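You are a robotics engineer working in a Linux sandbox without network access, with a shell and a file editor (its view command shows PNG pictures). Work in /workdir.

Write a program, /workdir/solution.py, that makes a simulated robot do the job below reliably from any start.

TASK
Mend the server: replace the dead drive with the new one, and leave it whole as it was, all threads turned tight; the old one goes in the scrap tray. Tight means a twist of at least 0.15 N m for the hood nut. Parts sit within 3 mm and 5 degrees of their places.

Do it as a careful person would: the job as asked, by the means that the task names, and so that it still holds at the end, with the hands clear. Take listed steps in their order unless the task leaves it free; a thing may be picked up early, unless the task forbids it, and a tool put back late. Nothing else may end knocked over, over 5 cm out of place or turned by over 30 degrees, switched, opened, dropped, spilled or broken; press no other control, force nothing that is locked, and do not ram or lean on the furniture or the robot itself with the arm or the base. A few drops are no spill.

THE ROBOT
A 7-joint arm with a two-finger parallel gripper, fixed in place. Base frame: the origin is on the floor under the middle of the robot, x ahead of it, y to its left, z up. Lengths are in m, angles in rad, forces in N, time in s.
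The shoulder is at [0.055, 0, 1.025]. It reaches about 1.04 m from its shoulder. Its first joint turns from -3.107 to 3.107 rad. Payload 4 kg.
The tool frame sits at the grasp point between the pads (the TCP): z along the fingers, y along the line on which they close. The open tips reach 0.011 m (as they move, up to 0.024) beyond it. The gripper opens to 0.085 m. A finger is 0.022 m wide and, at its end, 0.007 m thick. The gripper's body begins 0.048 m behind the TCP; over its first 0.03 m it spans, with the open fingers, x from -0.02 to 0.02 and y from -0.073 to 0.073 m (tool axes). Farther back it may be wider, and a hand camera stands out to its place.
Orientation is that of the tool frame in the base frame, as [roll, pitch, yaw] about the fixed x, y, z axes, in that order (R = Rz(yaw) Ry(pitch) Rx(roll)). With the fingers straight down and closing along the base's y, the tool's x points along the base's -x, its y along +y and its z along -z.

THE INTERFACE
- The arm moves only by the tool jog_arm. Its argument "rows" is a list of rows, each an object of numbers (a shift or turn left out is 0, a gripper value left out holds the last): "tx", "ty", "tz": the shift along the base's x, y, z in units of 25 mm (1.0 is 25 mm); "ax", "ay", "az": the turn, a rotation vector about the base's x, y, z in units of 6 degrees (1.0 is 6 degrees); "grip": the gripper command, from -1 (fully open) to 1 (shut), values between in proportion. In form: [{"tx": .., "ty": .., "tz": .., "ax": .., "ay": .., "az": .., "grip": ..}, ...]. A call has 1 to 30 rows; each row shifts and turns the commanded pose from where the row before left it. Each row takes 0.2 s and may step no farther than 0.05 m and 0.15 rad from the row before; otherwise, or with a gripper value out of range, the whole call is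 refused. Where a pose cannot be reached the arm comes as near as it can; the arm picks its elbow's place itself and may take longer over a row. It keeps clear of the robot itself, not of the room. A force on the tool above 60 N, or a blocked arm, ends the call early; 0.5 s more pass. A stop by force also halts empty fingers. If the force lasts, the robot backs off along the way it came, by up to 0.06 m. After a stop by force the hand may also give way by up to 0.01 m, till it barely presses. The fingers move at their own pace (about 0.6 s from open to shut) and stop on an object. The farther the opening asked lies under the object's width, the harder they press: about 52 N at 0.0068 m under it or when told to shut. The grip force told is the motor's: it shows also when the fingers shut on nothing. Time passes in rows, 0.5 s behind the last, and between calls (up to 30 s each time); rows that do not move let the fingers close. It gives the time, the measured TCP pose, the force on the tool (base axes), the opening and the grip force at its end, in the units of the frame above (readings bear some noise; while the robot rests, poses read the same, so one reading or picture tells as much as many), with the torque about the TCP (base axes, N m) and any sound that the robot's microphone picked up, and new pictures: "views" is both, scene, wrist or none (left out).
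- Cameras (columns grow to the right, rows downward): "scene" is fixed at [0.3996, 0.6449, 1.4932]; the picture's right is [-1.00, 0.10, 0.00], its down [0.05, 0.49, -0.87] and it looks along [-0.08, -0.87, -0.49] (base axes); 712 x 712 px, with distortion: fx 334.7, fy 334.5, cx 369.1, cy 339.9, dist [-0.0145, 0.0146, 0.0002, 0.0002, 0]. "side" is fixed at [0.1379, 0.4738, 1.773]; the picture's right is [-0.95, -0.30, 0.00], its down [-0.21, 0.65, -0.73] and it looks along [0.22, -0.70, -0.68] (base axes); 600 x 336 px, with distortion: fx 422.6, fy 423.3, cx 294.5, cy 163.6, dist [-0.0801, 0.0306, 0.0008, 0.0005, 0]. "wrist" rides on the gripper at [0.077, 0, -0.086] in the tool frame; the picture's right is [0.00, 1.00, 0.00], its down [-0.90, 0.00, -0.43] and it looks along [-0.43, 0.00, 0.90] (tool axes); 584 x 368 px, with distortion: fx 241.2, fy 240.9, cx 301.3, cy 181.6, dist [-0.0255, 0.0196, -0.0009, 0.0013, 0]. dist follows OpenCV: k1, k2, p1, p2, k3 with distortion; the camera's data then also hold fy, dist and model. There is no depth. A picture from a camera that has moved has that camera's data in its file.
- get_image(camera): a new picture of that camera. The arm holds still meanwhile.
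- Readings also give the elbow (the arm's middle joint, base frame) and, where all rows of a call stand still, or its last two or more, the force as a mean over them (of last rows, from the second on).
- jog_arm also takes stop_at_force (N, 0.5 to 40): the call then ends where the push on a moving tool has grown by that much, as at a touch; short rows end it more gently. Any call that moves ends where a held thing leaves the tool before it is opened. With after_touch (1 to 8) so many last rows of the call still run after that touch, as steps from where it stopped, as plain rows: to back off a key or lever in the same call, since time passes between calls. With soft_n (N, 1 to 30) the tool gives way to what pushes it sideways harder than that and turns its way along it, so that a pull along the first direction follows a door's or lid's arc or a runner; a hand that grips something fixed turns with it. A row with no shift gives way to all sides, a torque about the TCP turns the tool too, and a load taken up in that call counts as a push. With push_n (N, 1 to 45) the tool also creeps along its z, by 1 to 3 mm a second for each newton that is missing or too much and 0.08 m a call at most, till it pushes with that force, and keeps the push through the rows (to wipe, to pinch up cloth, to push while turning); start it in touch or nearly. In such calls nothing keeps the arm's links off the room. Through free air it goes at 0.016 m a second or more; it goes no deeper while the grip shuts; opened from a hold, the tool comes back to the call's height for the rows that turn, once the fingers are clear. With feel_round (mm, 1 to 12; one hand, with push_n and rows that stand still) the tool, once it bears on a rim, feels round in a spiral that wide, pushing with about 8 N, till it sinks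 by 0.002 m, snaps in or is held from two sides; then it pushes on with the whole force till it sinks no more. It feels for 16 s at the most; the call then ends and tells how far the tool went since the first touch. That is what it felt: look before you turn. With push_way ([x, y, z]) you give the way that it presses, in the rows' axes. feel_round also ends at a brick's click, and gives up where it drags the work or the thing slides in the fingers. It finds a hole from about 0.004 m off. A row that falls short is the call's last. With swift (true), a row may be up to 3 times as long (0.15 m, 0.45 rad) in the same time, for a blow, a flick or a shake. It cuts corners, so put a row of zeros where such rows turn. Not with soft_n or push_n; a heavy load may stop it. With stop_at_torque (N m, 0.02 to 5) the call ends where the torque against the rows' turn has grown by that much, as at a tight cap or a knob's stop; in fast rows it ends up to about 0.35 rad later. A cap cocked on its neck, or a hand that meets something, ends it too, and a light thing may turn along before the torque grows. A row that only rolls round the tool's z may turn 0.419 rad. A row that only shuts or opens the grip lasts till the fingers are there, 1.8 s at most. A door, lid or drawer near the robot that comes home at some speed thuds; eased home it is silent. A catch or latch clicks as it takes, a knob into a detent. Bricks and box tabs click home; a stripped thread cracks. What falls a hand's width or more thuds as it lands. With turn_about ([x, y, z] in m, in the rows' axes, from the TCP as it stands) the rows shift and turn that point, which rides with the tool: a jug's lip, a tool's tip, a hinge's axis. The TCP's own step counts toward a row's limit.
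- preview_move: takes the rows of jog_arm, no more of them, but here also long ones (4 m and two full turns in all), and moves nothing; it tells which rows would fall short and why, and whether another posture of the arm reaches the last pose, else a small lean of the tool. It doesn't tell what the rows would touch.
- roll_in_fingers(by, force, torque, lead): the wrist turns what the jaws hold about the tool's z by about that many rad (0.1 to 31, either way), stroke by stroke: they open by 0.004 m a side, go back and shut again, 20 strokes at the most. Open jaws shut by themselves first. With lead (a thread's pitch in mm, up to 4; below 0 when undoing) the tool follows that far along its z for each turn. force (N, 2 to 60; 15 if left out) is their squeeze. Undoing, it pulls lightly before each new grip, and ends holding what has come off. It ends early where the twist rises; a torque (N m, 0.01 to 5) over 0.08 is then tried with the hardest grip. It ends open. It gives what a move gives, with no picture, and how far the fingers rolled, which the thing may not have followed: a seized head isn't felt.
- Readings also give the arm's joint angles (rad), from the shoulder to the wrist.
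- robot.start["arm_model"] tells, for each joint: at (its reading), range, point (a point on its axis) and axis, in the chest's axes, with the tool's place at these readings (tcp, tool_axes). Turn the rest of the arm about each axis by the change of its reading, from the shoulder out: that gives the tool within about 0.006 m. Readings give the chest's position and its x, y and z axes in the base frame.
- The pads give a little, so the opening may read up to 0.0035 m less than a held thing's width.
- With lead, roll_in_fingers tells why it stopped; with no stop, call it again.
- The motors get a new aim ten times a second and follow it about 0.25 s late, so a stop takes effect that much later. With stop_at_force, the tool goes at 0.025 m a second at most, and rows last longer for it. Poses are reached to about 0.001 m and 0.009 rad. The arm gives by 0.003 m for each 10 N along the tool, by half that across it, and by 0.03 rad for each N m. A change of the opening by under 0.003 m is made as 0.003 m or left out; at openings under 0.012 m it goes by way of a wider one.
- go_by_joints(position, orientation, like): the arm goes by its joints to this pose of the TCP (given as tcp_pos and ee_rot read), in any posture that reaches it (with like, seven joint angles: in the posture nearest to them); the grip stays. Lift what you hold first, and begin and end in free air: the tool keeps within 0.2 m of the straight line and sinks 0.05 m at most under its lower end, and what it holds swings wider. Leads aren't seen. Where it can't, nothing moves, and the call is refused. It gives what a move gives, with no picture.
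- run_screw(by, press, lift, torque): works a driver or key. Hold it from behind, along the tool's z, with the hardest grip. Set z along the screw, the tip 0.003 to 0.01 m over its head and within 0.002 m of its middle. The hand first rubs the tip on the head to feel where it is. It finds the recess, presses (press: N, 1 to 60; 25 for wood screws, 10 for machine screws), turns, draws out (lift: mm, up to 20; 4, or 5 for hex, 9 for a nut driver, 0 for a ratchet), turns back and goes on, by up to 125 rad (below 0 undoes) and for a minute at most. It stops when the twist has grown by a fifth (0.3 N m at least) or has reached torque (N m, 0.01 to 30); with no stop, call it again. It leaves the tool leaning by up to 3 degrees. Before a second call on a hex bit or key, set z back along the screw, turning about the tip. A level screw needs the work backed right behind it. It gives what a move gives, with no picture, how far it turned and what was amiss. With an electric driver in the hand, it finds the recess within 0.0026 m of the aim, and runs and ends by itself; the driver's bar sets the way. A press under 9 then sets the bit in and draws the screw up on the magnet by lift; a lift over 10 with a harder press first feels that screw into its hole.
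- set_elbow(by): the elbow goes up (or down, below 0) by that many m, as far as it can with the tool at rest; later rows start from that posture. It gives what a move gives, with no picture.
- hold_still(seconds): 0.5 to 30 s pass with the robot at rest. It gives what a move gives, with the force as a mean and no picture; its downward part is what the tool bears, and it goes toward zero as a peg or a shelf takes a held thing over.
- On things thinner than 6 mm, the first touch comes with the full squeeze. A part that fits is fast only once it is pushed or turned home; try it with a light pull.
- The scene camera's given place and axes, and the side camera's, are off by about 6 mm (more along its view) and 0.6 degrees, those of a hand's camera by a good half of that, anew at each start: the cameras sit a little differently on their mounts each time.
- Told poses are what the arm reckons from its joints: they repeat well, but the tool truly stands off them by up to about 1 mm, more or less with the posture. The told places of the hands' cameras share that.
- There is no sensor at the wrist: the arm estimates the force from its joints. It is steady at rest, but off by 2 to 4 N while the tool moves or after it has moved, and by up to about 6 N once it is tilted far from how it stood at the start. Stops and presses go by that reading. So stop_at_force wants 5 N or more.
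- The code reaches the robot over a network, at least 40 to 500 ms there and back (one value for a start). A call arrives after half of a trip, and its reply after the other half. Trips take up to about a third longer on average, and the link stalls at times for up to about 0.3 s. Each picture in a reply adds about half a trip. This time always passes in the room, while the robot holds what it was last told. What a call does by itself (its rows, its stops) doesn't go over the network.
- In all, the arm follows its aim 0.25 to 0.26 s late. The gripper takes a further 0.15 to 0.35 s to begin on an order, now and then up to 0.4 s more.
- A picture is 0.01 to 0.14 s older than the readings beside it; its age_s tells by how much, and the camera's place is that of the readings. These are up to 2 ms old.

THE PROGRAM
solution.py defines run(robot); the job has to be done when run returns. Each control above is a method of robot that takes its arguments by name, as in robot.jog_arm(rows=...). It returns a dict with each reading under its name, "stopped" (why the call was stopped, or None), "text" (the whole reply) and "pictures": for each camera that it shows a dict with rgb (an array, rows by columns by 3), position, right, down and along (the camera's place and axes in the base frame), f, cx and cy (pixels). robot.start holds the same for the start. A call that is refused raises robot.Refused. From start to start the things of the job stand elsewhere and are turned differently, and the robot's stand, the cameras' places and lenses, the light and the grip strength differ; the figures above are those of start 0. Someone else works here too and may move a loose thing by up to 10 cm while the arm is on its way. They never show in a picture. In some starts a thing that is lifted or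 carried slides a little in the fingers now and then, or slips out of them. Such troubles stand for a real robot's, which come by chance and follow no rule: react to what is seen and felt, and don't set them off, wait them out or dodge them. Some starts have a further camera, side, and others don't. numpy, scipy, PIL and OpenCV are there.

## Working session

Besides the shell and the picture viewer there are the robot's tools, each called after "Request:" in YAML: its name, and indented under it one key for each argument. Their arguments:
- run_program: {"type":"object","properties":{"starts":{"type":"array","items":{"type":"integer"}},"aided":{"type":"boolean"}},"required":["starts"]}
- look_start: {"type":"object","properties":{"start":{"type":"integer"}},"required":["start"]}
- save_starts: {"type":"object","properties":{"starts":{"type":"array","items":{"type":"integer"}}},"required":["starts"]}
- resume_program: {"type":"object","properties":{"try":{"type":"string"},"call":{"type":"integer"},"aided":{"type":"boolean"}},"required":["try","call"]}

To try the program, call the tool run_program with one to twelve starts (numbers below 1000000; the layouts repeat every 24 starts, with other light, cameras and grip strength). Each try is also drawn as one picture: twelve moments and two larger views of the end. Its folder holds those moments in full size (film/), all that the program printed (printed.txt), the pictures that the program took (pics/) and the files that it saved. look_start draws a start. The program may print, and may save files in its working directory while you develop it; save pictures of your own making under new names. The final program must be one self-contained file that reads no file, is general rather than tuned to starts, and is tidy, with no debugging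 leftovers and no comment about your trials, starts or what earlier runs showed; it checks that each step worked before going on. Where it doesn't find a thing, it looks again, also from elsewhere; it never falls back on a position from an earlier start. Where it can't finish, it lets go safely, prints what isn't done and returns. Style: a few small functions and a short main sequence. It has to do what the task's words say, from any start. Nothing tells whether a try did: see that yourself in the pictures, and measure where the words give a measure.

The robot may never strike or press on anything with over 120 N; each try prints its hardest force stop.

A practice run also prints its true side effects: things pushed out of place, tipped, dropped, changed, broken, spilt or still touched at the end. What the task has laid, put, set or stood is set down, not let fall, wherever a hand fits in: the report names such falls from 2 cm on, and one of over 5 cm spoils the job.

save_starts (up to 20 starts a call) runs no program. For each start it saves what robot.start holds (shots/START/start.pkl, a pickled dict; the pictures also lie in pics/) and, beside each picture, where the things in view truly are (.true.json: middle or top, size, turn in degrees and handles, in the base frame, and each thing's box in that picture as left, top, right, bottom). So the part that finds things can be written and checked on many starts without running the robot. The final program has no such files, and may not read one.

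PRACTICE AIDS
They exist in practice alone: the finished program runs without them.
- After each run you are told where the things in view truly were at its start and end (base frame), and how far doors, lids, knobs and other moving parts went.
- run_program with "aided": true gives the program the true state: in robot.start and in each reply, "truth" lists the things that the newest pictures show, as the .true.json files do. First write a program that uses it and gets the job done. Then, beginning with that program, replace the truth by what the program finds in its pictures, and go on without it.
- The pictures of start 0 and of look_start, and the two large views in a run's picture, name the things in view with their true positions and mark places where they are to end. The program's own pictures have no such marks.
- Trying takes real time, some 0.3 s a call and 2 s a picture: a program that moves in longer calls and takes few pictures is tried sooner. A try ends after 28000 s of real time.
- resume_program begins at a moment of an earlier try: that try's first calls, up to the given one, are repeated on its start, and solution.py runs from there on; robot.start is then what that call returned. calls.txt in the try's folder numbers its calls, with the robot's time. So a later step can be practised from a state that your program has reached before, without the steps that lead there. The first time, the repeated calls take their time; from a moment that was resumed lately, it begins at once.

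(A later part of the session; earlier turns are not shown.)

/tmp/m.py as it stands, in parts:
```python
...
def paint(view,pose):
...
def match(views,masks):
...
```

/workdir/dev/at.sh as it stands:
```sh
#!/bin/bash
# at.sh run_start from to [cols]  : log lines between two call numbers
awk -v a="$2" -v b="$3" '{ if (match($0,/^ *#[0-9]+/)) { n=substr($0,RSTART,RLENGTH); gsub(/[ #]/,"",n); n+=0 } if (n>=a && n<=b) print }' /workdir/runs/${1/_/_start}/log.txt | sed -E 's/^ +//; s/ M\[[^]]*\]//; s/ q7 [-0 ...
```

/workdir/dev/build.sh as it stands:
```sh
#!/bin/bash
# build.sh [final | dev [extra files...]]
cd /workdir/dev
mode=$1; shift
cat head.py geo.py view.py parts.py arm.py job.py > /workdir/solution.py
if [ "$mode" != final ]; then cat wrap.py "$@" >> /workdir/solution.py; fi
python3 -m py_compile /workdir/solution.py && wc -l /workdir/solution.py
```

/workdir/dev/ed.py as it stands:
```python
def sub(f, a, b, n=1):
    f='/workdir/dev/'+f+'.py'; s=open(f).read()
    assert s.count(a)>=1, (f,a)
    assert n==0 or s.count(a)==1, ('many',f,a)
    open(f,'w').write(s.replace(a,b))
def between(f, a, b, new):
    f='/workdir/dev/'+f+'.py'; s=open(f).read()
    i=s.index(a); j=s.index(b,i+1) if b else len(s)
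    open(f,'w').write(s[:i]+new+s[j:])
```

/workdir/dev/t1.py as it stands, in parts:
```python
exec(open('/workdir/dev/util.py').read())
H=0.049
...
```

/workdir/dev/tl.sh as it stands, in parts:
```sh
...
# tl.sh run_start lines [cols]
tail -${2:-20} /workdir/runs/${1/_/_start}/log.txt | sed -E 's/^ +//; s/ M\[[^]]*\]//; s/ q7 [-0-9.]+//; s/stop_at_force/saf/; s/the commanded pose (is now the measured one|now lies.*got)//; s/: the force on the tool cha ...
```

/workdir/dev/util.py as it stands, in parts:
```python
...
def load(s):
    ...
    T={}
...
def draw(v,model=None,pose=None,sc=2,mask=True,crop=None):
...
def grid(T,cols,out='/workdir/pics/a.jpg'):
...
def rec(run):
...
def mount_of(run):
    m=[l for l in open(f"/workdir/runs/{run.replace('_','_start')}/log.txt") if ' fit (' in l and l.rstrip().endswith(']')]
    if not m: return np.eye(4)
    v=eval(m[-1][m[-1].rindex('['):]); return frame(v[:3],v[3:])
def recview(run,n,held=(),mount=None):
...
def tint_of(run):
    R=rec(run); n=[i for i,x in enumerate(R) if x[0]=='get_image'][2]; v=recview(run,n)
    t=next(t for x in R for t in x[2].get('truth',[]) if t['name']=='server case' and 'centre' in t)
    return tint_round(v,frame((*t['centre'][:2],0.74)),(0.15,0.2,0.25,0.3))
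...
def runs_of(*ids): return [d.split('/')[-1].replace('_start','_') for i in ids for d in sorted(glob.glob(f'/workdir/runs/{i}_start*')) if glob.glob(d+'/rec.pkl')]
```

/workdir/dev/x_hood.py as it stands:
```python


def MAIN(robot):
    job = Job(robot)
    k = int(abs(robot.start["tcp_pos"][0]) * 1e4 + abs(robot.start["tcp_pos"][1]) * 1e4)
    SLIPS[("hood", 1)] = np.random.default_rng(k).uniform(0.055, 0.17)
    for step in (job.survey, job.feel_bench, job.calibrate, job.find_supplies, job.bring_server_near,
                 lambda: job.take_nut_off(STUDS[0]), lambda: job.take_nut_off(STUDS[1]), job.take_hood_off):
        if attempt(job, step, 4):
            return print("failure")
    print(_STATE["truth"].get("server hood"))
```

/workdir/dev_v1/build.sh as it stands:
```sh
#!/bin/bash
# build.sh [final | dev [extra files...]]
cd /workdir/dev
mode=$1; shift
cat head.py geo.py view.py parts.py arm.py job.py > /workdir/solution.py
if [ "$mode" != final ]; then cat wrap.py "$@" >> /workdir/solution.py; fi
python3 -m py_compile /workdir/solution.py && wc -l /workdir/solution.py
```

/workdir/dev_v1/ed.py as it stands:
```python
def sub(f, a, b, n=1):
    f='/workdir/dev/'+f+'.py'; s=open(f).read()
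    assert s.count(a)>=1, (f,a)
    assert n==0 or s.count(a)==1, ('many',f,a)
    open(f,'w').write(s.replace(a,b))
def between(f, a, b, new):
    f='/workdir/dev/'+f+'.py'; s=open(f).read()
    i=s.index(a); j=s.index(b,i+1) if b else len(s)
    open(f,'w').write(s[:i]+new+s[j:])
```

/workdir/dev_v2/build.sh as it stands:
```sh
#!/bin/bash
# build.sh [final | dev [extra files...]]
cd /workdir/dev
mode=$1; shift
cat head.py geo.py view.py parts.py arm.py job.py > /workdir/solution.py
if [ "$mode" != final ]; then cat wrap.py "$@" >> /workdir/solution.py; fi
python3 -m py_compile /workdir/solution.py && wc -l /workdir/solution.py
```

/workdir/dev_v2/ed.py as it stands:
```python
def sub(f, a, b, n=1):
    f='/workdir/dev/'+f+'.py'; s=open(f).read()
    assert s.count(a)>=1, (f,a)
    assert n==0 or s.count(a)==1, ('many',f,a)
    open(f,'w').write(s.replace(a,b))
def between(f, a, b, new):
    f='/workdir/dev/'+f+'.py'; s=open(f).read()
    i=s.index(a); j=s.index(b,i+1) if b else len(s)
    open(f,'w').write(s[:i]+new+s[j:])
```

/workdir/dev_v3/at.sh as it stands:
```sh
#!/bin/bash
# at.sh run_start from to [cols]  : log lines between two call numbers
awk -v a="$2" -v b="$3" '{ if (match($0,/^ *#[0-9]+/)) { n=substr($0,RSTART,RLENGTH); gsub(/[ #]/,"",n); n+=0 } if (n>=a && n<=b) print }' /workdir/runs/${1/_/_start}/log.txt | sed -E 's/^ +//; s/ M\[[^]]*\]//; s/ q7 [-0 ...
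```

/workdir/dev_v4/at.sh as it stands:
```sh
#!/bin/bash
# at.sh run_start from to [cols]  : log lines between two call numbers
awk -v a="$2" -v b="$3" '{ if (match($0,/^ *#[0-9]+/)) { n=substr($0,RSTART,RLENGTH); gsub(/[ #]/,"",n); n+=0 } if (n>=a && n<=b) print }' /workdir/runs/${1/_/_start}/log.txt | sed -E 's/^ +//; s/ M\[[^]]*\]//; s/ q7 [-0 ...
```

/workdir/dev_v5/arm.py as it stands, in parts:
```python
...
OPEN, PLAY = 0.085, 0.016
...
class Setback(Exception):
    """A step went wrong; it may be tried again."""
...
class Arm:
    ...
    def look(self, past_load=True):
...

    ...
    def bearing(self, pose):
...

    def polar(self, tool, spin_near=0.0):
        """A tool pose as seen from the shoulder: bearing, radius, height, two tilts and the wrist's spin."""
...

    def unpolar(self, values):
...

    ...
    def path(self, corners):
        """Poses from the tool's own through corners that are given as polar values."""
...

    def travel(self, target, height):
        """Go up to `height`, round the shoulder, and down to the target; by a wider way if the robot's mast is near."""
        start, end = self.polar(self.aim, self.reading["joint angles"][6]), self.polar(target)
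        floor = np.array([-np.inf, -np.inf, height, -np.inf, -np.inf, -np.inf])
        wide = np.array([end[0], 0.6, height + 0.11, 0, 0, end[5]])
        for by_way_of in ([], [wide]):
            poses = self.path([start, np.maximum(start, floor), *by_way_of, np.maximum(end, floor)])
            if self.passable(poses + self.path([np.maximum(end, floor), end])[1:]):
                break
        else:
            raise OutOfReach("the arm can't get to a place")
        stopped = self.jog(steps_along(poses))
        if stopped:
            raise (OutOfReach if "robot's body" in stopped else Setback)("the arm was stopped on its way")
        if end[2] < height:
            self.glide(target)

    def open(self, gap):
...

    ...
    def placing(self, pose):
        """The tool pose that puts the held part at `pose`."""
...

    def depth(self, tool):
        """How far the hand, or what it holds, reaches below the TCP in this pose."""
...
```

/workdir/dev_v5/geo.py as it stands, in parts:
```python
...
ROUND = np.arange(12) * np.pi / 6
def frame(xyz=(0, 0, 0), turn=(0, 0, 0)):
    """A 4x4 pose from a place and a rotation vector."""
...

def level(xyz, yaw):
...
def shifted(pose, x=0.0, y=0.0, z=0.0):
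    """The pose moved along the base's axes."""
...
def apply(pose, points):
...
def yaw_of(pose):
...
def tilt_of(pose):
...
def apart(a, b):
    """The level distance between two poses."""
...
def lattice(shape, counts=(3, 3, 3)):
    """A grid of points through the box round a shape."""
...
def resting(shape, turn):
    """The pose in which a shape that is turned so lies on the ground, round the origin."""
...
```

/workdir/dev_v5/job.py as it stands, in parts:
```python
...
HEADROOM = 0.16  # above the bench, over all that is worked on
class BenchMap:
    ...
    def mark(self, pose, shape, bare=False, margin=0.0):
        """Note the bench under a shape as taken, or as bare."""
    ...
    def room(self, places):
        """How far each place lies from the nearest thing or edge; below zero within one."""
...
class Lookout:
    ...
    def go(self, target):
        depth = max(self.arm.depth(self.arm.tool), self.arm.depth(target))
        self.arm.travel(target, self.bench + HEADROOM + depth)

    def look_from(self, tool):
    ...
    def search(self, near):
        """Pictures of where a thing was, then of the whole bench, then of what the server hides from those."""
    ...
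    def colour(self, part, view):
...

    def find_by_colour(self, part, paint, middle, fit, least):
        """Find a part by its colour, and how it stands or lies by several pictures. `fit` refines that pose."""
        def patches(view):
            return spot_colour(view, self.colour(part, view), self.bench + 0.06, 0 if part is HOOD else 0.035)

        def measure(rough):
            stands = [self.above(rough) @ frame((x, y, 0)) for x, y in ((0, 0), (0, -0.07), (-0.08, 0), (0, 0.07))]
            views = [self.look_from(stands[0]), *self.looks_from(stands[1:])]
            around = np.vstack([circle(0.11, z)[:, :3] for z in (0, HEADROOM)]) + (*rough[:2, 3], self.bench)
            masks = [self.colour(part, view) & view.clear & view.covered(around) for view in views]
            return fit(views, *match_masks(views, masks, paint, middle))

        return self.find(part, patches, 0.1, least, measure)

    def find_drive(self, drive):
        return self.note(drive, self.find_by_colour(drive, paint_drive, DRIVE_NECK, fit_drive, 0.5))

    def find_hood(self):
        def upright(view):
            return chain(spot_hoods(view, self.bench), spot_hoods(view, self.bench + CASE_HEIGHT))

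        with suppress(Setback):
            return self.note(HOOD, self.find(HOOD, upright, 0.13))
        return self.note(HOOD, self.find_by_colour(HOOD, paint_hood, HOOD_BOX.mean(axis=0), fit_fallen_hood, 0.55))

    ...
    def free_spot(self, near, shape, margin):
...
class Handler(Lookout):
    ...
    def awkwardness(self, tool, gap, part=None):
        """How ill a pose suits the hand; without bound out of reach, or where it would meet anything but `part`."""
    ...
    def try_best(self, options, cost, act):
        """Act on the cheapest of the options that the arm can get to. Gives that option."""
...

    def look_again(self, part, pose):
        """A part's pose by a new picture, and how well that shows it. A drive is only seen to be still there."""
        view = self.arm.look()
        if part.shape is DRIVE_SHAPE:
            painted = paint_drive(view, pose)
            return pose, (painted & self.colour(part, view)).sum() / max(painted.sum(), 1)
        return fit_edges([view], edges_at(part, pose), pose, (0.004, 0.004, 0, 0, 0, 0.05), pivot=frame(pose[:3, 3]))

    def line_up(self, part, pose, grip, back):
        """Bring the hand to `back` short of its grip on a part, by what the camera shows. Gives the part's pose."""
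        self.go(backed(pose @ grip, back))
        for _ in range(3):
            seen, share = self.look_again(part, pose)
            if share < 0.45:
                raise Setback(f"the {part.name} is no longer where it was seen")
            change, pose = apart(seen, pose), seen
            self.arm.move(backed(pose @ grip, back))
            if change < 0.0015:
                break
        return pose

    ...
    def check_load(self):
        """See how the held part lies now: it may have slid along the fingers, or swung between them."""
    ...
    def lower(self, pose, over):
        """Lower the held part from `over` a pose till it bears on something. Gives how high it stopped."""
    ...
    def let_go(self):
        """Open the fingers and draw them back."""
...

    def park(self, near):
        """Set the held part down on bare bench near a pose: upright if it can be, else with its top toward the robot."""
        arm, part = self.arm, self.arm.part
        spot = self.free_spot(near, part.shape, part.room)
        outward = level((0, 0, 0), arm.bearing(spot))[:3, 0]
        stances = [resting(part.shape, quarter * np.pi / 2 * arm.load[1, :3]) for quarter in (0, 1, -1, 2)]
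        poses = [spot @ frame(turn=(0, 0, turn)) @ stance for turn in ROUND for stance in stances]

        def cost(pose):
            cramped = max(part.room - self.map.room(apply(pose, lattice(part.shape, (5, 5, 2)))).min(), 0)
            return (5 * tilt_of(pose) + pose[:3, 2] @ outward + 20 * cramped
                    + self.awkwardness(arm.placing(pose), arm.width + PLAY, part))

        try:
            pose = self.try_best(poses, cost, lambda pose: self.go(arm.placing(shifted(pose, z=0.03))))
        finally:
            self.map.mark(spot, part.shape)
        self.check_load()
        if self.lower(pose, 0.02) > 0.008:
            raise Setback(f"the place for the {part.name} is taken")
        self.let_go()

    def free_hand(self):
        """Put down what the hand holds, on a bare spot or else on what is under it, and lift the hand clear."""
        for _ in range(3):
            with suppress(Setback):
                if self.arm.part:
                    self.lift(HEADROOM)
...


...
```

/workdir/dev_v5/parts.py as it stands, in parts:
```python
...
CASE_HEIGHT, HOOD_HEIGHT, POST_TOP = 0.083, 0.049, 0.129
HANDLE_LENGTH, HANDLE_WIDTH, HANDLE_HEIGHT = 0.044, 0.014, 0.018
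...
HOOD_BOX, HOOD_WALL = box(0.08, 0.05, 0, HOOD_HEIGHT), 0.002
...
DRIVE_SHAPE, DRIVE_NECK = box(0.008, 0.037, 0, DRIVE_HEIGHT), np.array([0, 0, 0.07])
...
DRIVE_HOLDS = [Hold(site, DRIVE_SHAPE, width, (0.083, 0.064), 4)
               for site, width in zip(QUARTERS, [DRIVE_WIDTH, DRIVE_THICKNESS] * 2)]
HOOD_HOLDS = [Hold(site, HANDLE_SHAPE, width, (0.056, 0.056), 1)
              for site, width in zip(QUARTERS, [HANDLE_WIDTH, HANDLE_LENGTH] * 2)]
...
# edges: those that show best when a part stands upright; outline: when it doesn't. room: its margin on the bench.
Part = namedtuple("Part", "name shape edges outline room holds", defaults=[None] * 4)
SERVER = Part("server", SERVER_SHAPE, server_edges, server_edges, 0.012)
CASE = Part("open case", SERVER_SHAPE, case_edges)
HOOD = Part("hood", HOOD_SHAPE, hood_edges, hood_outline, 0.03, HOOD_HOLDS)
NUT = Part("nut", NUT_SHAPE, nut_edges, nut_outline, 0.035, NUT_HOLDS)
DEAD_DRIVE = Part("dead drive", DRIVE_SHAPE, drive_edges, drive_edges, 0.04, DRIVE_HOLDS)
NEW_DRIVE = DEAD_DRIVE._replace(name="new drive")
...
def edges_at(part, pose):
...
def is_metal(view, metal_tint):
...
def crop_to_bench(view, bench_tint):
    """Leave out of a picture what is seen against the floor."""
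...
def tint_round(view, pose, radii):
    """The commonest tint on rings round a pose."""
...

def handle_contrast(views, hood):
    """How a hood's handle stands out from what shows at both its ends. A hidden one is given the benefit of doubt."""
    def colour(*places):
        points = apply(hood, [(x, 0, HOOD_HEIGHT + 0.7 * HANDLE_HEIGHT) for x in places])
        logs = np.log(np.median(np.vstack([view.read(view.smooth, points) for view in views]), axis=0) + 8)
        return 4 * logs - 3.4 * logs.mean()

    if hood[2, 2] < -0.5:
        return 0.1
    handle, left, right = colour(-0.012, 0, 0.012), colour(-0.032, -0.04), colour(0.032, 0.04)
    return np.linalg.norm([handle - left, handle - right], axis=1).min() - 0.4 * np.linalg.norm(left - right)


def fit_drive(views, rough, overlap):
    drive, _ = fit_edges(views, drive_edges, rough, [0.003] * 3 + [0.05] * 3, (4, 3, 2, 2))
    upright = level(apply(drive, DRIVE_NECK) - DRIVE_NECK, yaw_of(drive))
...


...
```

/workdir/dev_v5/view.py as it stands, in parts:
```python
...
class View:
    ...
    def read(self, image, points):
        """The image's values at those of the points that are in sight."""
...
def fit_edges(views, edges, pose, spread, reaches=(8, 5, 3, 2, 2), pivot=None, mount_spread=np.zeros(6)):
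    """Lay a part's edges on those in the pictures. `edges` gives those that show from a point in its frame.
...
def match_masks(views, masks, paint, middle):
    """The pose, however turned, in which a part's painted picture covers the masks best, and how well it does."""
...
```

```bash
cd /workdir && cat > /tmp/e.py <<'EOF'
import sys; sys.path.insert(0,'dev')
from ed import *
sub('arm','''    def travel(self, target, height):
        """Go up to `height`, round the shoulder, and down to the target; by a wider way if the robot's mast is near."""
        start, end = self.polar(self.aim, self.reading["joint angles"][6]), self.polar(target)
''','''    def travel(self, target, over):
        """Go up over a height, round the shoulder, and down to the target; by a wider way near the robot's mast."""
        start, end = self.polar(self.aim, self.reading["joint angles"][6]), self.polar(target)
        height = over + max(self.depth(self.unpolar(values)) for values in np.linspace(start, end, 9))
''')
sub('job','''        depth = max(self.arm.depth(self.arm.tool), self.arm.depth(target))
        self.arm.travel(target, self.bench + HEADROOM + depth)
''','''        self.arm.travel(target, self.bench + HEADROOM)
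''')
between('parts','def handle_contrast','def fit_drive','''def handle_contrast(views, hood):
    """How a hood's handle stands out from what shows at both its ends. A hidden one is given the benefit of doubt."""
    def colours(*places):
        points = apply(hood, [(x, 0, HOOD_HEIGHT + 0.7 * HANDLE_HEIGHT) for x in places])
        logs = np.log(np.vstack([view.read(view.smooth, points) for view in views]) + 8)
        return 4 * logs - 3.4 * logs.mean(axis=1, keepdims=True)

    samples = colours(-0.012, 0, 0.012), colours(-0.032, -0.04), colours(0.032, 0.04)
    if hood[2, 2] < -0.5 or not all(map(len, samples)):
        return 0.1
    handle, left, right = (np.median(sample, axis=0) for sample in samples)
    return np.linalg.norm([handle - left, handle - right], axis=1).min() - 0.4 * np.linalg.norm(left - right)


''')
between('job','    def park(self, near):','    def free_hand','''    def put_down(self, spot):
        """Set the held part down: upright if it can be, else with its top to a side from which the hand can come."""
        arm, part = self.arm, self.arm.part
        outward = level((0, 0, 0), arm.bearing(spot))[:3, 0]
        inward = np.interp(apart(spot, frame(arm.shoulder)), (0.42, 0.54), (0, 1))
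        stances = [resting(part.shape, quarter * np.pi / 2 * arm.load[1, :3]) for quarter in (0, 1, -1, 2)]
        poses = [spot @ frame(turn=(0, 0, turn)) @ stance for turn in ROUND for stance in stances]

        def cost(pose):
            cramped = max(part.room - self.map.room(apply(pose, lattice(part.shape, (5, 5, 2)))).min(), 0)
            return (5 * tilt_of(pose) + abs(pose[:3, 2] @ outward + inward) - 0.1 * pose[:3, 0] @ self.server[:3, 0]
                    + 20 * cramped + self.awkwardness(arm.placing(pose), arm.width + PLAY, part))

        pose = self.try_best(poses, cost, lambda pose: self.go(arm.placing(shifted(pose, z=0.03))))
        self.check_load()
        if self.lower(pose, 0.02) > 0.008:
            raise Setback(f"the place for the {part.name} is taken")
        self.let_go()

    def park(self, near):
        """Put the held part on bare bench near a pose. A spot that won't do isn't tried again."""
        part = self.arm.part
        spot = self.free_spot(level(near[:3, 3], yaw_of(self.server)), part.shape, part.room)
        try:
            self.put_down(spot)
        except Setback:
            self.map.mark(spot, part.shape)
            raise

''')
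between('job','    def look_again','    def line_up','''    def look_again(self, part, pose):
        """A part's pose by a new picture, and how well that shows it. By its colour it is only seen to be there."""
        view = self.arm.look()
        if part.shape is DRIVE_SHAPE or part is HOOD and tilt_of(pose) > 0.12:
            painted = part.paint(view, pose)
            return pose, (painted & self.colour(part, view)).sum() / max(painted.sum(), 1)
        return fit_edges([view], edges_at(part, pose), pose, (0.004, 0.004, 0, 0, 0, 0.05), pivot=frame(pose[:3, 3]))

''')
sub('parts','''Part = namedtuple("Part", "name shape edges outline room holds", defaults=[None] * 4)''','''Part = namedtuple("Part", "name shape edges outline room holds paint", defaults=[None] * 5)''')
sub('parts','0.03, HOOD_HOLDS)','0.03, HOOD_HOLDS, paint_hood)')
sub('parts','0.04, DRIVE_HOLDS)','0.04, DRIVE_HOLDS, paint_drive)')
sub('job','def find_by_colour(self, part, paint, middle, fit, least):','def find_by_colour(self, part, middle, fit, least):')
sub('job','match_masks(views, masks, paint, middle))','match_masks(views, masks, part.paint, middle))')
sub('job','find_by_colour(drive, paint_drive, DRIVE_NECK','find_by_colour(drive, DRIVE_NECK')
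sub('job','find_by_colour(HOOD, paint_hood, HOOD_BOX','find_by_colour(HOOD, HOOD_BOX')
EOF
python3 /tmp/e.py && cat > dev/t52.py <<'EOF'
exec(open('/workdir/dev/util.py').read())
import re
for run in runs_of('027'):
    L=open(f"/workdir/runs/{run.replace('_','_start')}/log.txt").read().split('\n')
    tint=tint_of(run); R=rec(run)
    n0=[i for i,x in enumerate(R) if x[0]=='get_image'][2]
    t=next(t for x in R for t in x[2].get('truth',[]) if t['name']=='server case' and 'centre' in t)
    metal=tint_round(recview(run,n0),frame((*t['centre'][:2],0.872)),(0.035,))
    inl=False; ims=[]
    for l in L:
        if '> line_up hood' in l: inl=True; tl=float(re.search(r't([\d.]+)>',l).group(1)); first=True; head=l.strip()
        m=re.match(r' *#(\d+) get_image',l)
        if inl and m:
            inl=False
            n=int(m.group(1)); v=recview(run,n); M=is_metal(crop_to_bench(v,tint),metal)
            v2=recview(run,n); M2=is_metal(v2,metal)
            print(run,n,head[:60], M.sum(), M2.sum(), v.clear.mean().round(2), v2.clear.mean().round(2))
            im=draw(v,sc=1); im[M>0]=im[M>0]*0.6+np.array([100,0,100]); ALL.append(im) if 'ALL' in globals() else globals().update(ALL=[im]) 
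grid([cv2.resize(x,None,fx=0.55,fy=0.55) for x in ALL],5)
EOF
rm -f pics/a.jpg; python3 dev/t52.py | cut -c1-120
```

```text
027_24 187 > line_up hood <0.4412,-0.4727,0.8233 y-143.9 t0.000> <-0.00 28679 74571 0.46 0.79
027_24 299 > line_up hood <0.3404,-0.2789,0.8025 y-158.9 t0.362> <-0.07 29699 42789 0.73 0.79
027_24 382 > line_up hood <0.6517,-0.0333,0.7900 y-38.7 t1.562> <0.0000 7427 62946 0.34 0.79
027_28 183 > line_up hood <0.2005,-0.6176,0.8236 y-168.0 t0.000> <-0.00 9337 47211 0.32 0.76
027_28 258 > line_up hood <0.2021,-0.6013,0.8309 y-172.6 t0.590> <-0.00 4655 62230 0.31 0.76
027_33 183 > line_up hood <0.2728,-0.5369,0.8233 y-179.4 t0.000> <-0.00 23706 44920 0.5 0.79
027_33 287 > line_up hood <0.3865,-0.2896,0.8034 y146.2 t0.064> <0.0790 5847 39002 0.41 0.79
027_33 385 > line_up hood <0.2429,-0.3787,0.7913 y-4.0 t1.540> <0.0790, 33366 35254 0.61 0.79
027_33 473 > line_up hood <0.0013,-0.2658,0.8001 y57.6 t0.387> <-0.0790 25087 50909 0.61 0.79
027_33 565 > line_up hood <-0.1058,-0.4514,0.7937 y27.6 t1.479> <-0.000 23420 23420 0.78 0.79
027_33 650 > line_up hood <-0.1061,-0.4510,0.7934 y27.6 t1.495> <-0.000 19970 25137 0.74 0.78
027_33 730 > line_up hood <-0.1082,-0.4559,0.7931 y24.8 t1.509> <-0.000 24437 24911 0.76 0.78
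027_34 185 > line_up hood <0.1515,-0.5800,0.8233 y174.7 t0.000> <-0.000 27994 83154 0.43 0.76
027_34 369 > line_up hood <0.1637,-0.5585,0.8379 y169.7 t0.802> <-0.000 24234 87614 0.46 0.76
027_41 188 > line_up hood <0.2137,-0.5673,0.8235 y153.6 t0.000> <-0.000 38441 68609 0.58 0.79
027_41 268 > line_up hood <0.2109,-0.5723,0.8354 y153.0 t0.254> <-0.000 46563 75127 0.6 0.79
027_47 217 > line_up hood <0.4428,-0.5238,0.8232 y-136.2 t0.000> <0.000 19501 19501 0.54 0.8
027_47 306 > line_up hood <0.3320,-0.3644,0.8040 y-144.8 t0.054> <0.079 5597 11387 0.53 0.8
027_47 390 > line_up hood <0.1572,-0.6167,0.7916 y94.5 t1.540> <-0.0000 14507 14507 0.63 0.8
027_47 471 > line_up hood <0.1578,-0.6162,0.7922 y94.6 t1.522> <-0.0000 0 0 0.53 0.8
027_47 503 > line_up hood <0.6789,-0.0685,0.7402 y-56.0 t0.000> <0.0000 12524 12524 0.58 0.8
```

View /workdir/pics/a.jpg

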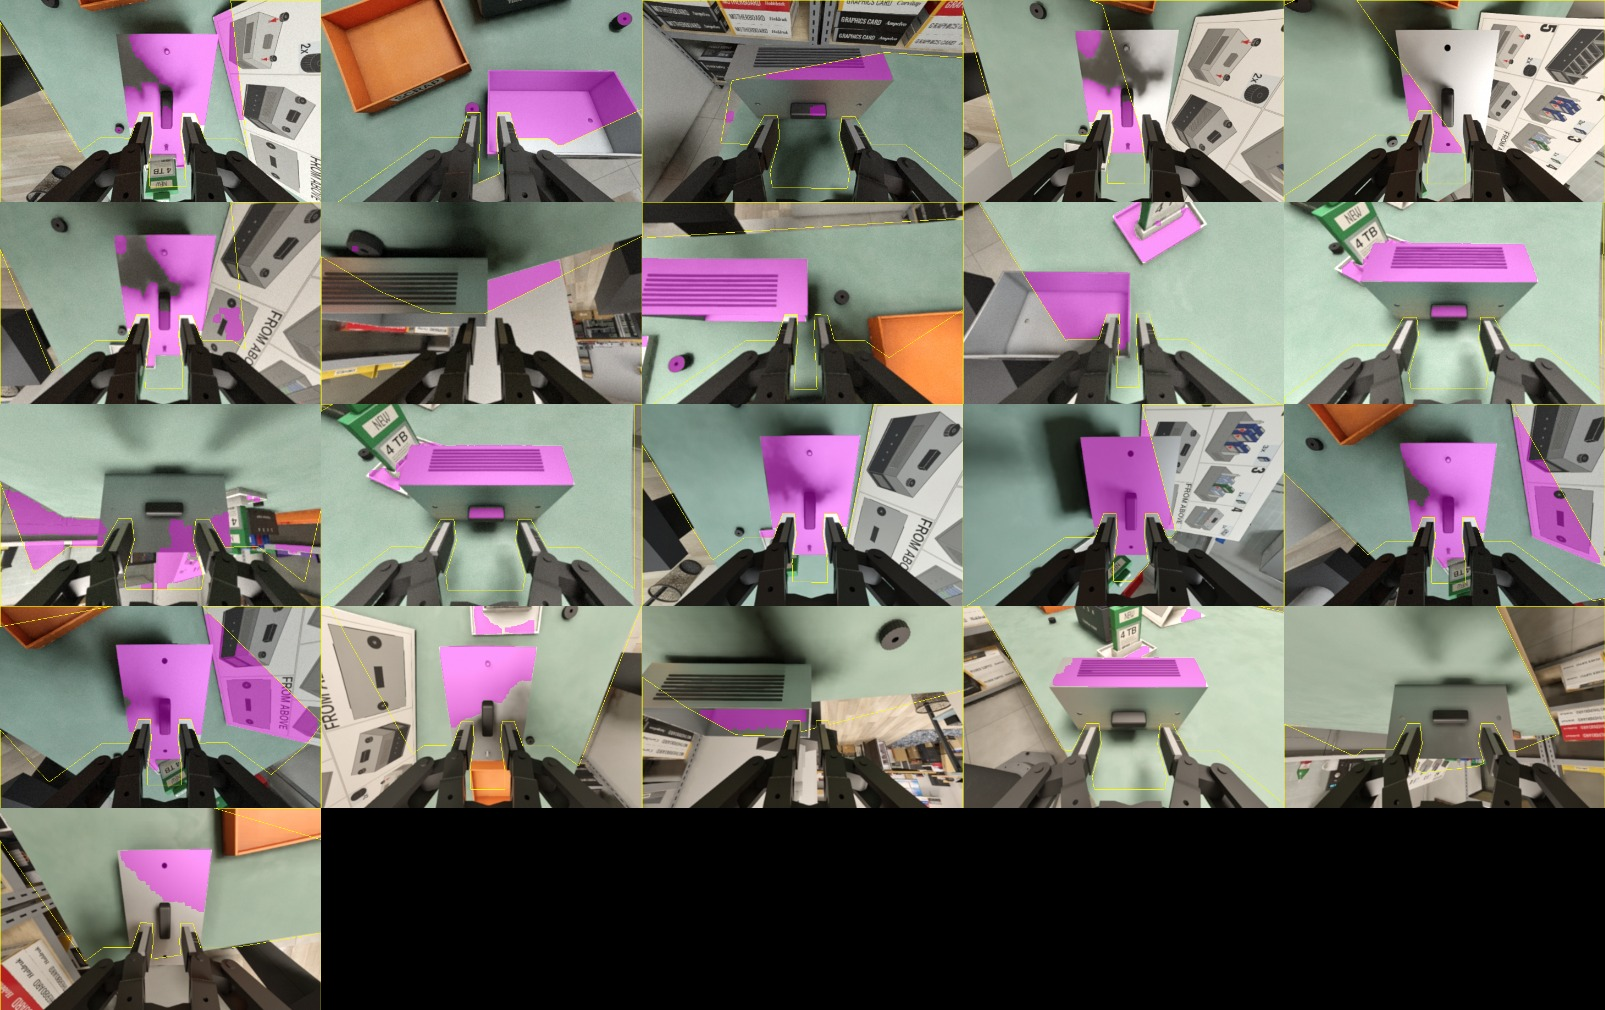

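```bash
cd /workdir && cat > /tmp/e.py <<'EOF'
import sys; sys.path.insert(0,'dev')
from ed import *
between('job','    def look_again','    def line_up','''    def look_again(self, part, pose):
        """A part's pose by a new picture, and how well that shows it. A drive is only seen to be still there."""
        view = self.arm.look()
        if part.shape is DRIVE_SHAPE:
            painted = part.paint(view, pose)
            return pose, (painted & self.colour(part, view)).sum() / max(painted.sum(), 1)
        return fit_edges([view], edges_at(part, pose), pose, (0.004, 0.004, 0, 0, 0, 0.05), pivot=frame(pose[:3, 3]))

''')
sub('job','''            seen, share = self.look_again(part, pose)
            if share < 0.45:
''','''            seen, share = self.look_again(part, pose)
            if share < 0.45 and part is HOOD and tilt_of(pose) > 1:
                break  # its faces mirror the bench from here
            if share < 0.45:
''')
EOF
python3 /tmp/e.py && dev/build.sh dev x_hood.py
```

```text
1825 /workdir/solution.py
```

Request:
run_program:
  starts: [24,33,47,26,30,35]
  aided: true

```text
start 24: the program ran to its end; ended at 1489 s after 669 calls; force stops 0; side effects: none; picture: runs/029_start24/film.png
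truly, at the start (base frame, m): server case middle [0.441, -0.473, 0.811], turned -144.0 degrees; server hood middle [0.441, -0.473, 0.856], turned -144.0 degrees; new drive middle [0.247, -0.601, 0.801], turned -135.0 degrees; hood nut middle [0.493, -0.435, 0.878], turned -144.0 degrees; hood nut middle [0.389, -0.51, 0.878], turned -144.0 degrees; scrap tray top [0.573, -0.29, 0.744], turned -135.0 degrees
truly, at the end (base frame, m): server case middle [0.441, -0.472, 0.811], turned -144.0 degrees; server hood middle [0.005, -0.631, 0.774], turned 36.0 degrees; server drive middle [0.47, -0.451, 0.81], turned -144.0 degrees; server drive middle [0.451, -0.465, 0.81], turned -144.0 degrees; server drive middle [0.412, -0.494, 0.81], turned -144.0 degrees; new drive middle [0.247, -0.601, 0.801], turned -135.0 degrees; hood nut middle [0.43, -0.244, 0.746], turned -146.0 degrees; hood nut middle [0.24, -0.465, 0.746], turned 127.0 degrees; dead drive middle [0.431, -0.48, 0.81], turned -144.0 degrees; scrap tray top [0.573, -0.29, 0.744], turned -135.0 degrees; spare drive tray middle [0.247, -0.601, 0.752], turned -135.0 degrees
INJECT ('hood', 1) at 0.128
#192 try_best: the hood slipped out of the fingers
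#246 find: the hood is not to be seen
#352 find: the hood is not to be seen
#639 put_down: the place for the hood is taken
((0.005, -0.631, 0.774), 36.0, 0)

start 33: the program ran to its end; ended at 1023 s after 468 calls; force stops 0; side effects: array hood on the floor; picture: runs/029_start33/film.png
truly, at the start (base frame, m): server case middle [0.273, -0.537, 0.811], turned -180.0 degrees; server hood middle [0.273, -0.537, 0.856], turned -180.0 degrees; new drive middle [0.05, -0.45, 0.801], turned 180.0 degrees; hood nut middle [0.337, -0.537, 0.878], turned -180.0 degrees; hood nut middle [0.209, -0.537, 0.878], turned -180.0 degrees; scrap tray top [0.5, -0.46, 0.744], turned 180.0 degrees
truly, at the end (base frame, m): server case middle [0.273, -0.537, 0.811], turned -180.0 degrees; server hood middle [0.294, -0.129, 0.058], turned -175.0 degrees; server drive middle [0.309, -0.537, 0.81], turned -180.0 degrees; server drive middle [0.285, -0.537, 0.81], turned -180.0 degrees; server drive middle [0.237, -0.537, 0.81], turned -180.0 degrees; new drive middle [0.05, -0.45, 0.801], turned 180.0 degrees; hood nut middle [0.395, -0.335, 0.746], turned 178.0 degrees; hood nut middle [0.15, -0.42, 0.746], turned 87.0 degrees; dead drive middle [0.261, -0.537, 0.81], turned -180.0 degrees; scrap tray top [0.5, -0.46, 0.744], turned 180.0 degrees; spare drive tray middle [0.05, -0.45, 0.752], turned 180.0 degrees
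INJECT ('hood', 1) at 0.134
#191 try_best: the hood slipped out of the fingers
#257 find: the hood is not to be seen
#310 try_best: the hand has no way there
#387 find: the hood is not to be seen
#402 try_best: the hand has no way there
#451 find: the hood is not to be seen
#466 try_best: the hand has no way there
failure

start 47: the program ran to its end; ended at 1250 s after 750 calls; force stops 0; side effects: array hood is still touched; picture: runs/029_start47/film.png
truly, at the start (base frame, m): server case middle [0.475, -0.555, 0.811], turned -137.0 degrees; server hood middle [0.475, -0.555, 0.856], turned -137.0 degrees; new drive middle [0.318, -0.601, 0.801], turned -135.0 degrees; hood nut middle [0.521, -0.511, 0.878], turned -137.0 degrees; hood nut middle [0.428, -0.599, 0.878], turned -137.0 degrees; scrap tray top [0.643, -0.29, 0.744], turned -135.0 degrees; spare drive tray middle [0.318, -0.601, 0.752], turned -135.0 degrees
truly, at the end (base frame, m): server case middle [0.445, -0.518, 0.811], turned -136.0 degrees; server hood middle [0.141, -0.127, 0.09], turned -131.0 degrees; server drive middle [0.471, -0.493, 0.81], turned -136.0 degrees; server drive middle [0.453, -0.51, 0.81], turned -136.0 degrees; server drive middle [0.419, -0.543, 0.81], turned -136.0 degrees; new drive middle [0.318, -0.601, 0.801], turned -135.0 degrees; hood nut middle [0.465, -0.335, 0.746], turned 131.0 degrees; hood nut middle [0.265, -0.5, 0.746], turned 131.0 degrees; dead drive middle [0.436, -0.526, 0.81], turned -136.0 degrees; scrap tray top [0.643, -0.29, 0.744], turned -135.0 degrees; spare drive tray middle [0.318, -0.601, 0.752], turned -135.0 degrees
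INJECT ('hood', 1) at 0.092
#227 try_best: the hood slipped out of the fingers
#268 find: the hood is not to be seen
#400 find: the hood is not to be seen
#450 find: the hood is not to be seen
#582 find: the hood is not to be seen
#628 find: the hood is not to be seen
#748 find: the hood is not to be seen
failure

start 26: the program ran to its end; ended at 1436 s after 952 calls; force stops 0; side effects: array hood is still touched; picture: runs/029_start26/film.png
truly, at the start (base frame, m): server case middle [0.459, -0.485, 0.811], turned -136.0 degrees; server hood middle [0.459, -0.485, 0.856], turned -136.0 degrees; new drive middle [0.247, -0.601, 0.801], turned -135.0 degrees; hood nut middle [0.505, -0.44, 0.878], turned -136.0 degrees; hood nut middle [0.414, -0.53, 0.878], turned -136.0 degrees; scrap tray top [0.573, -0.29, 0.744], turned -135.0 degrees; scrap tray middle [0.573, -0.29, 0.757], turned -135.0 degrees
truly, at the end (base frame, m): server case middle [0.459, -0.485, 0.811], turned -136.0 degrees; server hood middle [0.141, -0.118, 0.096], turned -123.0 degrees; server drive middle [0.485, -0.46, 0.81], turned -136.0 degrees; server drive middle [0.468, -0.477, 0.81], turned -136.0 degrees; server drive middle [0.434, -0.51, 0.81], turned -136.0 degrees; new drive middle [0.247, -0.601, 0.801], turned -135.0 degrees; hood nut middle [0.42, -0.261, 0.746], turned -135.0 degrees; hood nut middle [0.279, -0.495, 0.746], turned 105.0 degrees; dead drive middle [0.451, -0.494, 0.81], turned -136.0 degrees; scrap tray top [0.573, -0.29, 0.744], turned -135.0 degrees; spare drive tray middle [0.247, -0.601, 0.752], turned -135.0 degrees
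INJECT ('hood', 1) at 0.122
#194 try_best: the hood slipped out of the fingers
#247 find: the hood is not to be seen
#439 find: the hood is not to be seen
#498 find: the hood is not to be seen
#690 find: the hood is not to be seen
#746 find: the hood is not to be seen
#950 find: the hood is not to be seen
failure

start 30: the program ran to its end; ended at 1544 s after 1065 calls; force stops 0; side effects: array hood on the floor; picture: runs/029_start30/film.png
truly, at the start (base frame, m): server case middle [0.328, -0.495, 0.811], turned -135.0 degrees; server hood middle [0.328, -0.495, 0.856], turned -135.0 degrees; new drive middle [0.194, -0.658, 0.801], turned -135.0 degrees; hood nut middle [0.373, -0.45, 0.878], turned -135.0 degrees; hood nut middle [0.283, -0.541, 0.878], turned -135.0 degrees; scrap tray top [0.518, -0.345, 0.744], turned -135.0 degrees; scrap tray middle [0.518, -0.345, 0.757], turned -135.0 degrees
truly, at the end (base frame, m): server case middle [0.328, -0.495, 0.811], turned -135.0 degrees; server hood middle [0.222, -0.319, 0.034], turned -118.0 degrees; server drive middle [0.353, -0.469, 0.81], turned -135.0 degrees; server drive middle [0.336, -0.486, 0.81], turned -135.0 degrees; server drive middle [0.303, -0.521, 0.81], turned -135.0 degrees; new drive middle [0.194, -0.658, 0.801], turned -135.0 degrees; hood nut middle [0.335, -0.32, 0.746], turned 131.0 degrees; hood nut middle [0.149, -0.521, 0.746], turned 132.0 degrees; dead drive middle [0.32, -0.504, 0.81], turned -135.0 degrees; scrap tray top [0.518, -0.345, 0.744], turned -135.0 degrees; spare drive tray middle [0.194, -0.658, 0.752], turned -135.0 degrees
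INJECT ('hood', 1) at 0.156
#193 try_best: the hood slipped out of the fingers
#256 find: the hood is not to be seen
#496 find: the hood is not to be seen
#564 find: the hood is not to be seen
#780 find: the hood is not to be seen
#847 find: the hood is not to be seen
#1063 find: the hood is not to be seen
failure

start 35: the program ran to its end; ended at 1516 s after 820 calls; force stops 0; side effects: array hood on the floor; picture: runs/029_start35/film.png
truly, at the start (base frame, m): server case middle [0.114, -0.592, 0.811], turned 178.0 degrees; server hood middle [0.114, -0.592, 0.856], turned 178.0 degrees; new drive middle [-0.046, -0.554, 0.801], turned -179.0 degrees; hood nut middle [0.178, -0.594, 0.878], turned 178.0 degrees; hood nut middle [0.05, -0.589, 0.878], turned 178.0 degrees; scrap tray top [0.404, -0.559, 0.744], turned -179.0 degrees; scrap tray middle [0.404, -0.559, 0.757], turned -179.0 degrees
truly, at the end (base frame, m): server case middle [0.114, -0.592, 0.811], turned 178.0 degrees; server hood middle [0.185, -0.325, 0.034], turned -151.0 degrees; server drive middle [0.15, -0.593, 0.81], turned 178.0 degrees; server drive middle [0.126, -0.592, 0.81], turned 178.0 degrees; server drive middle [0.078, -0.59, 0.81], turned 178.0 degrees; new drive middle [-0.046, -0.554, 0.801], turned -179.0 degrees; hood nut middle [0.245, -0.47, 0.746], turned -104.0 degrees; hood nut middle [-0.023, -0.441, 0.746], turned 14.0 degrees; dead drive middle [0.102, -0.591, 0.81], turned 178.0 degrees; scrap tray top [0.404, -0.559, 0.744], turned -179.0 degrees; spare drive tray middle [-0.046, -0.554, 0.752], turned -179.0 degrees; server leaflet middle [0.143, -0.853, 0.873], turned 167.0 degrees
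#164 try_best: the nut slipped out of the fingers
INJECT ('hood', 1) at 0.140
#219 try_best: the hood slipped out of the fingers
#282 find: the hood is not to be seen
#414 find: the hood is not to be seen
#479 find: the hood is not to be seen
#623 find: the hood is not to be seen
#686 find: the hood is not to be seen
#818 find: the hood is not to be seen
failure
```

```bash
cd /workdir && for s in 33 47 26 30 35; do echo == $s; grep -E "TRUTH.*hood \[|^ *[>!] (take hood|put_down|.*slipped)|^ *< find_hood" runs/029_start$s/log.txt | sed -E 's/.*TRUTH.*(server hood [^;]*).*/T \1/; s/^ +//' | uniq | tail -n +4 | cut -c1-120 | head -24; done
```

```text
== 33
< find_hood <0.2728,-0.5364,0.8234 y-179.6 t0.000>
> take hood <0.2728,-0.5364,0.8234 y-179.6 t0.000> <-0.0000,-0.0000,0.0745 y180.0 t0.000> 0.0140
T server hood [0.273, -0.537, 0.933] y-180.0 t0
> put_down <0.2750,-0.3900,0.7404 y-179.7 t0.000>
T server hood [0.273, -0.537, 0.932] y-180.0 t0
T server hood [0.286, -0.125, 0.059] y-174.0 t17
! try_best the hood slipped out of the fingers
T server hood [0.287, -0.125, 0.059] y-174.0 t16
T server hood [0.287, -0.125, 0.059] y-175.0 t16
T server hood [0.288, -0.126, 0.059] y-175.0 t16
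T server hood [0.289, -0.126, 0.059] y-175.0 t16
T server hood [0.29, -0.126, 0.059] y-175.0 t16
< find_hood <0.0332,-0.4070,0.6643 y-147.9 t1.383>
T server hood [0.29, -0.127, 0.059] y-175.0 t16
T server hood [0.29, -0.127, 0.058] y-175.0 t16
T server hood [0.291, -0.127, 0.058] y-175.0 t16
T server hood [0.292, -0.127, 0.058] y-175.0 t16
T server hood [0.292, -0.128, 0.058] y-175.0 t16
< find_hood <0.0527,-0.4420,0.7057 y84.5 t0.567>
T server hood [0.293, -0.128, 0.058] y-175.0 t16
T server hood [0.294, -0.128, 0.058] y-175.0 t16
T server hood [0.294, -0.129, 0.058] y-175.0 t16
< find_hood <0.0486,-0.4420,0.7041 y94.2 t0.522>
== 47
T server hood [0.44, -0.513, 0.864] y-136.0 t4
T server hood [0.442, -0.515, 0.858] y-136.0 t2
T server hood [0.445, -0.518, 0.856] y-136.0 t0
> put_down <0.4650,-0.3350,0.7404 y-136.0 t0.000>
> put_down <0.2650,-0.5000,0.7404 y-135.9 t0.000>
< find_hood <0.4443,-0.5184,0.8234 y-136.0 t0.000>
> take hood <0.4443,-0.5184,0.8234 y-136.0 t0.000> <0.0000,0.0000,0.0745 y0.0 t0.000> 0.0140
T server hood [0.444, -0.518, 0.856] y-136.0 t0
T server hood [0.445, -0.518, 0.933] y-136.0 t0
> put_down <0.3500,-0.4050,0.7404 y-135.9 t0.000>
T server hood [0.14, -0.128, 0.091] y-130.0 t139
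! try_best the hood slipped out of the fingers
T server hood [0.14, -0.128, 0.09] y-130.0 t139
T server hood [0.14, -0.128, 0.09] y-130.0 t140
T server hood [0.141, -0.128, 0.09] y-130.0 t140
T server hood [0.14, -0.128, 0.09] y-130.0 t140
T server hood [0.141, -0.128, 0.09] y-130.0 t140
T server hood [0.141, -0.127, 0.09] y-130.0 t140
T server hood [0.141, -0.128, 0.09] y-130.0 t140
T server hood [0.141, -0.127, 0.09] y-130.0 t140
T server hood [0.141, -0.127, 0.09] y-131.0 t140
T server hood [0.141, -0.128, 0.09] y-131.0 t140
T server hood [0.141, -0.127, 0.09] y-131.0 t140
T server hood [0.141, -0.127, 0.09] y-131.0 t141
== 26
< find_hood <0.4594,-0.4849,0.8234 y-135.5 t0.000>
> take hood <0.4594,-0.4849,0.8234 y-135.5 t0.000> <0.0000,0.0000,0.0745 y0.0 t0.000> 0.0140
T server hood [0.459, -0.485, 0.933] y-136.0 t0
> put_down <0.3550,-0.3850,0.7404 y-135.3 t0.000>
T server hood [0.141, -0.118, 0.096] y-123.0 t124
! try_best the hood slipped out of the fingers
== 30
< find_hood <0.3279,-0.4954,0.8237 y-134.6 t0.000>
> take hood <0.3279,-0.4954,0.8237 y-134.6 t0.000> <0.0000,0.0000,0.0745 y0.0 t0.000> 0.0140
T server hood [0.329, -0.495, 0.856] y-135.0 t0
T server hood [0.328, -0.495, 0.935] y-135.0 t0
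> put_down <0.2350,-0.3950,0.7407 y-134.6 t0.000>
T server hood [0.222, -0.319, 0.035] y-120.0 t0
T server hood [0.222, -0.319, 0.034] y-118.0 t0
! try_best the hood slipped out of the fingers
== 35
! try_best the nut slipped out of the fingers
< find_hood <0.1133,-0.5921,0.8233 y177.9 t0.000>
> take hood <0.1133,-0.5921,0.8233 y177.9 t0.000> <-0.0000,-0.0000,0.0745 y180.0 t0.000> 0.0140
T server hood [0.113, -0.592, 0.935] y178.0 t0
> put_down <0.1100,-0.4450,0.7403 y177.8 t0.000>
T server hood [0.113, -0.592, 0.934] y178.0 t0
T server hood [0.184, -0.323, 0.034] y-151.0 t159
T server hood [0.185, -0.325, 0.034] y-151.0 t157
! try_best the hood slipped out of the fingers
```

```bash
cd /workdir && grep -E "TRUTH.*hood \[|^ *[>!] (take hood|put_down|lower|free_hand|take_hood|.*slipped)|^ *< (find_hood|lower)|^ *!" runs/029_start24/log.txt | sed -E 's/.*TRUTH.*(server hood [^;]*).*/T \1/; s/^ +//' | uniq | tail -n +14 | cut -c1-130 | head -70; dev/at.sh 029_24 632 645 200
```

```text
! try_best the hood slipped out of the fingers
> free_hand
> take_hood_off
! find the hood is not to be seen
< find_hood <0.3033,-0.3329,0.8033 y-161.1 t0.371>
> take hood <0.3033,-0.3329,0.8033 y-161.1 t0.371> <-0.0790,0.0143,-0.0014 y-90.0 t0.898> 0.0020
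T server hood [0.299, -0.32, 0.774] y-162.0 t157
T server hood [0.299, -0.319, 0.892] y-162.0 t157
T server hood [0.299, -0.319, 0.936] y-162.0 t157
> put_down <0.1300,-0.5150,0.7404 y-144.0 t0.000>
T server hood [0.226, -0.421, 0.976] y-139.0 t124
T server hood [0.131, -0.515, 0.966] y-114.0 t89
T server hood [0.131, -0.515, 0.965] y-114.0 t89
T server hood [0.131, -0.515, 0.824] y-114.0 t89
> lower <0.1605,-0.5285,0.7910 y-113.8 t1.571> 0.0200
T server hood [0.131, -0.515, 0.813] y-114.0 t89
T server hood [0.131, -0.515, 0.791] y-114.0 t89
< lower -0.0010
T server hood [0.131, -0.515, 0.79] y-114.0 t90
! find the hood is not to be seen
< find_hood <0.1612,-0.5285,0.7905 y-113.7 t1.565>
> take hood <0.1612,-0.5285,0.7905 y-113.7 t1.565> <0.0000,0.0158,0.0746 y90.0 t0.598> 0.0440
T server hood [0.131, -0.515, 0.907] y-114.0 t90
T server hood [0.13, -0.515, 0.95] y-114.0 t90
> put_down <0.1350,-0.5150,0.7404 y-144.0 t0.000>
T server hood [0.135, -0.521, 1.001] y-147.0 t67
T server hood [0.136, -0.515, 0.988] y131.0 t6
T server hood [0.136, -0.514, 0.988] y126.0 t1
T server hood [0.136, -0.515, 0.838] y126.0 t1
T server hood [0.136, -0.515, 0.803] y126.0 t1
> lower <0.1350,-0.5150,0.7404 y126.0 t0.000> 0.0200
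T server hood [0.136, -0.515, 0.792] y126.0 t0
T server hood [0.135, -0.516, 0.785] y126.0 t0
T server hood [0.136, -0.516, 0.785] y126.0 t1
< lower 0.0122
! put_down the place for the hood is taken
> free_hand
T server hood [0.136, -0.515, 0.902] y126.0 t0
T server hood [0.136, -0.515, 0.933] y126.0 t0
> put_down <0.0050,-0.6300,0.7404 y-144.0 t0.000>
T server hood [0.054, -0.594, 0.939] y67.0 t7
T server hood [0.005, -0.631, 0.941] y36.0 t0
T server hood [0.006, -0.63, 0.803] y36.0 t0
T server hood [0.005, -0.63, 0.804] y36.0 t0
> lower <0.0050,-0.6300,0.7404 y36.0 t0.000> 0.0200
T server hood [0.006, -0.63, 0.793] y36.0 t1
T server hood [0.005, -0.63, 0.774] y36.0 t0
< lower 0.0007
T server hood [0.005, -0.631, 0.774] y36.0 t0
> take_hood_off
< find_hood <0.0053,-0.6307,0.7404 y36.3 t0.000>
#632 t1401 x30  p[0.12,-0.5239,1.0289] F[-1.0,0.7,-4.0] gap 0.0439 gf 40.2 
TRUTH server hood [0.136,-0.515,0.988] y131.0 t6
#633 t1403 x9  p[0.1213,-0.525,1.0291] F[-1.4,1.0,-3.0] gap 0.0439 gf 40.2 
TRUTH server hood [0.136,-0.514,0.988] y126.0 t1
#634 t1410 x30 saf=12 p[0.1217,-0.5255,0.8792] F[-1.7,0.9,-3.0] gap 0.0439 gf 40.6 
TRUTH server hood [0.136,-0.515,0.838] y126.0 t1
#635 t1412 x7 saf=12 p[0.1214,-0.5254,0.8436] F[-0.9,1.0,-2.6] gap 0.0439 gf 40.6 
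TRUTH server hood [0.136,-0.515,0.803] y126.0 t1
< try_best <0.1350,-0.5150,0.7404 y126.0 t0.000>
> check_load
#636 get_image 
best (<0.1360,-0.5144,0.7701 y126.2 t0.011>,0.9697)
> lower <0.1350,-0.5150,0.7404 y126.0 t0.000> 0.0200
#637 t1415 x3  p[0.1216,-0.5253,0.8327] F[-0.9,1.3,-3.1] gap 0.0439 gf 40.7 
TRUTH server hood [0.136,-0.515,0.792] y126.0 t0
#638 t1417 x17 saf=6 p[0.1208,-0.526,0.8268] F[-1.3,1.3,-2.0] gap 0.0439 gf 40.7 stopped in row 7; 
TRUTH server hood [0.135,-0.516,0.785] y126.0 t0
#639 t1419 x13 saf=6 p[0.1209,-0.5264,0.8261] F[-0.9,0.8,-2.4] gap 0.0439 gf 41.0 stopped in row 3; 
TRUTH server hood [0.136,-0.516,0.785] y126.0 t1
< lower 0.0122
! put_down the place for the hood is taken
> free_hand
> lift 0.1600
#640 t1426 x30 saf=15 p[0.1214,-0.5253,0.9432] F[-1.5,1.7,-2.6] gap 0.0439 gf 40.9 
TRUTH server hood [0.136,-0.515,0.902] y126.0 t0
#641 t1428 x8 saf=15 p[0.1214,-0.5254,0.974] F[-1.2,2.3,-3.1] gap 0.0439 gf 40.8 
TRUTH server hood [0.136,-0.515,0.933] y126.0 t0
> park <0.1352,-0.5147,0.9003 y125.9 t0.005>
> free_spot <0.1352,-0.5147,0.9003 y-144.0 t0.000> [(16,3)] 0.0300
< free_spot <0.0050,-0.6300,0.7404 y-144.0 t0.000>
> put_down <0.0050,-0.6300,0.7404 y-144.0 t0.000>
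> try_best (<0.0050,-0.6300,0.7404 y-144.0 t0.000>,<0.0247,-0.6570,0.7904 y-143.9 t1.571>,<-0.0147,-0.6029,0.7905 y-144.0 t1.571>) _ _
#643 t1436 x30  p[0.0425,-0.5884,0.9821] F[-0.7,0.1,-3.5] gap 0.0439 gf 40.5 
TRUTH server hood [0.054,-0.594,0.939] y67.0 t7
#644 t1440 x19  p[-0.0056,-0.6166,0.9821] F[0.4,-0.2,-3.6] gap 0.0439 gf 41.0 
TRUTH server hood [0.005,-0.631,0.941] y36.0 t0
#645 t1447 x28 saf=12 p[-0.005,-0.6161,0.8443] F[-1.9,0.6,-2.7] gap 0.0439 gf 40.4 
TRUTH server hood [0.006,-0.63,0.803] y36.0 t0
< try_best <0.0050,-0.6300,0.7404 y36.0 t0.000>
> check_load
```

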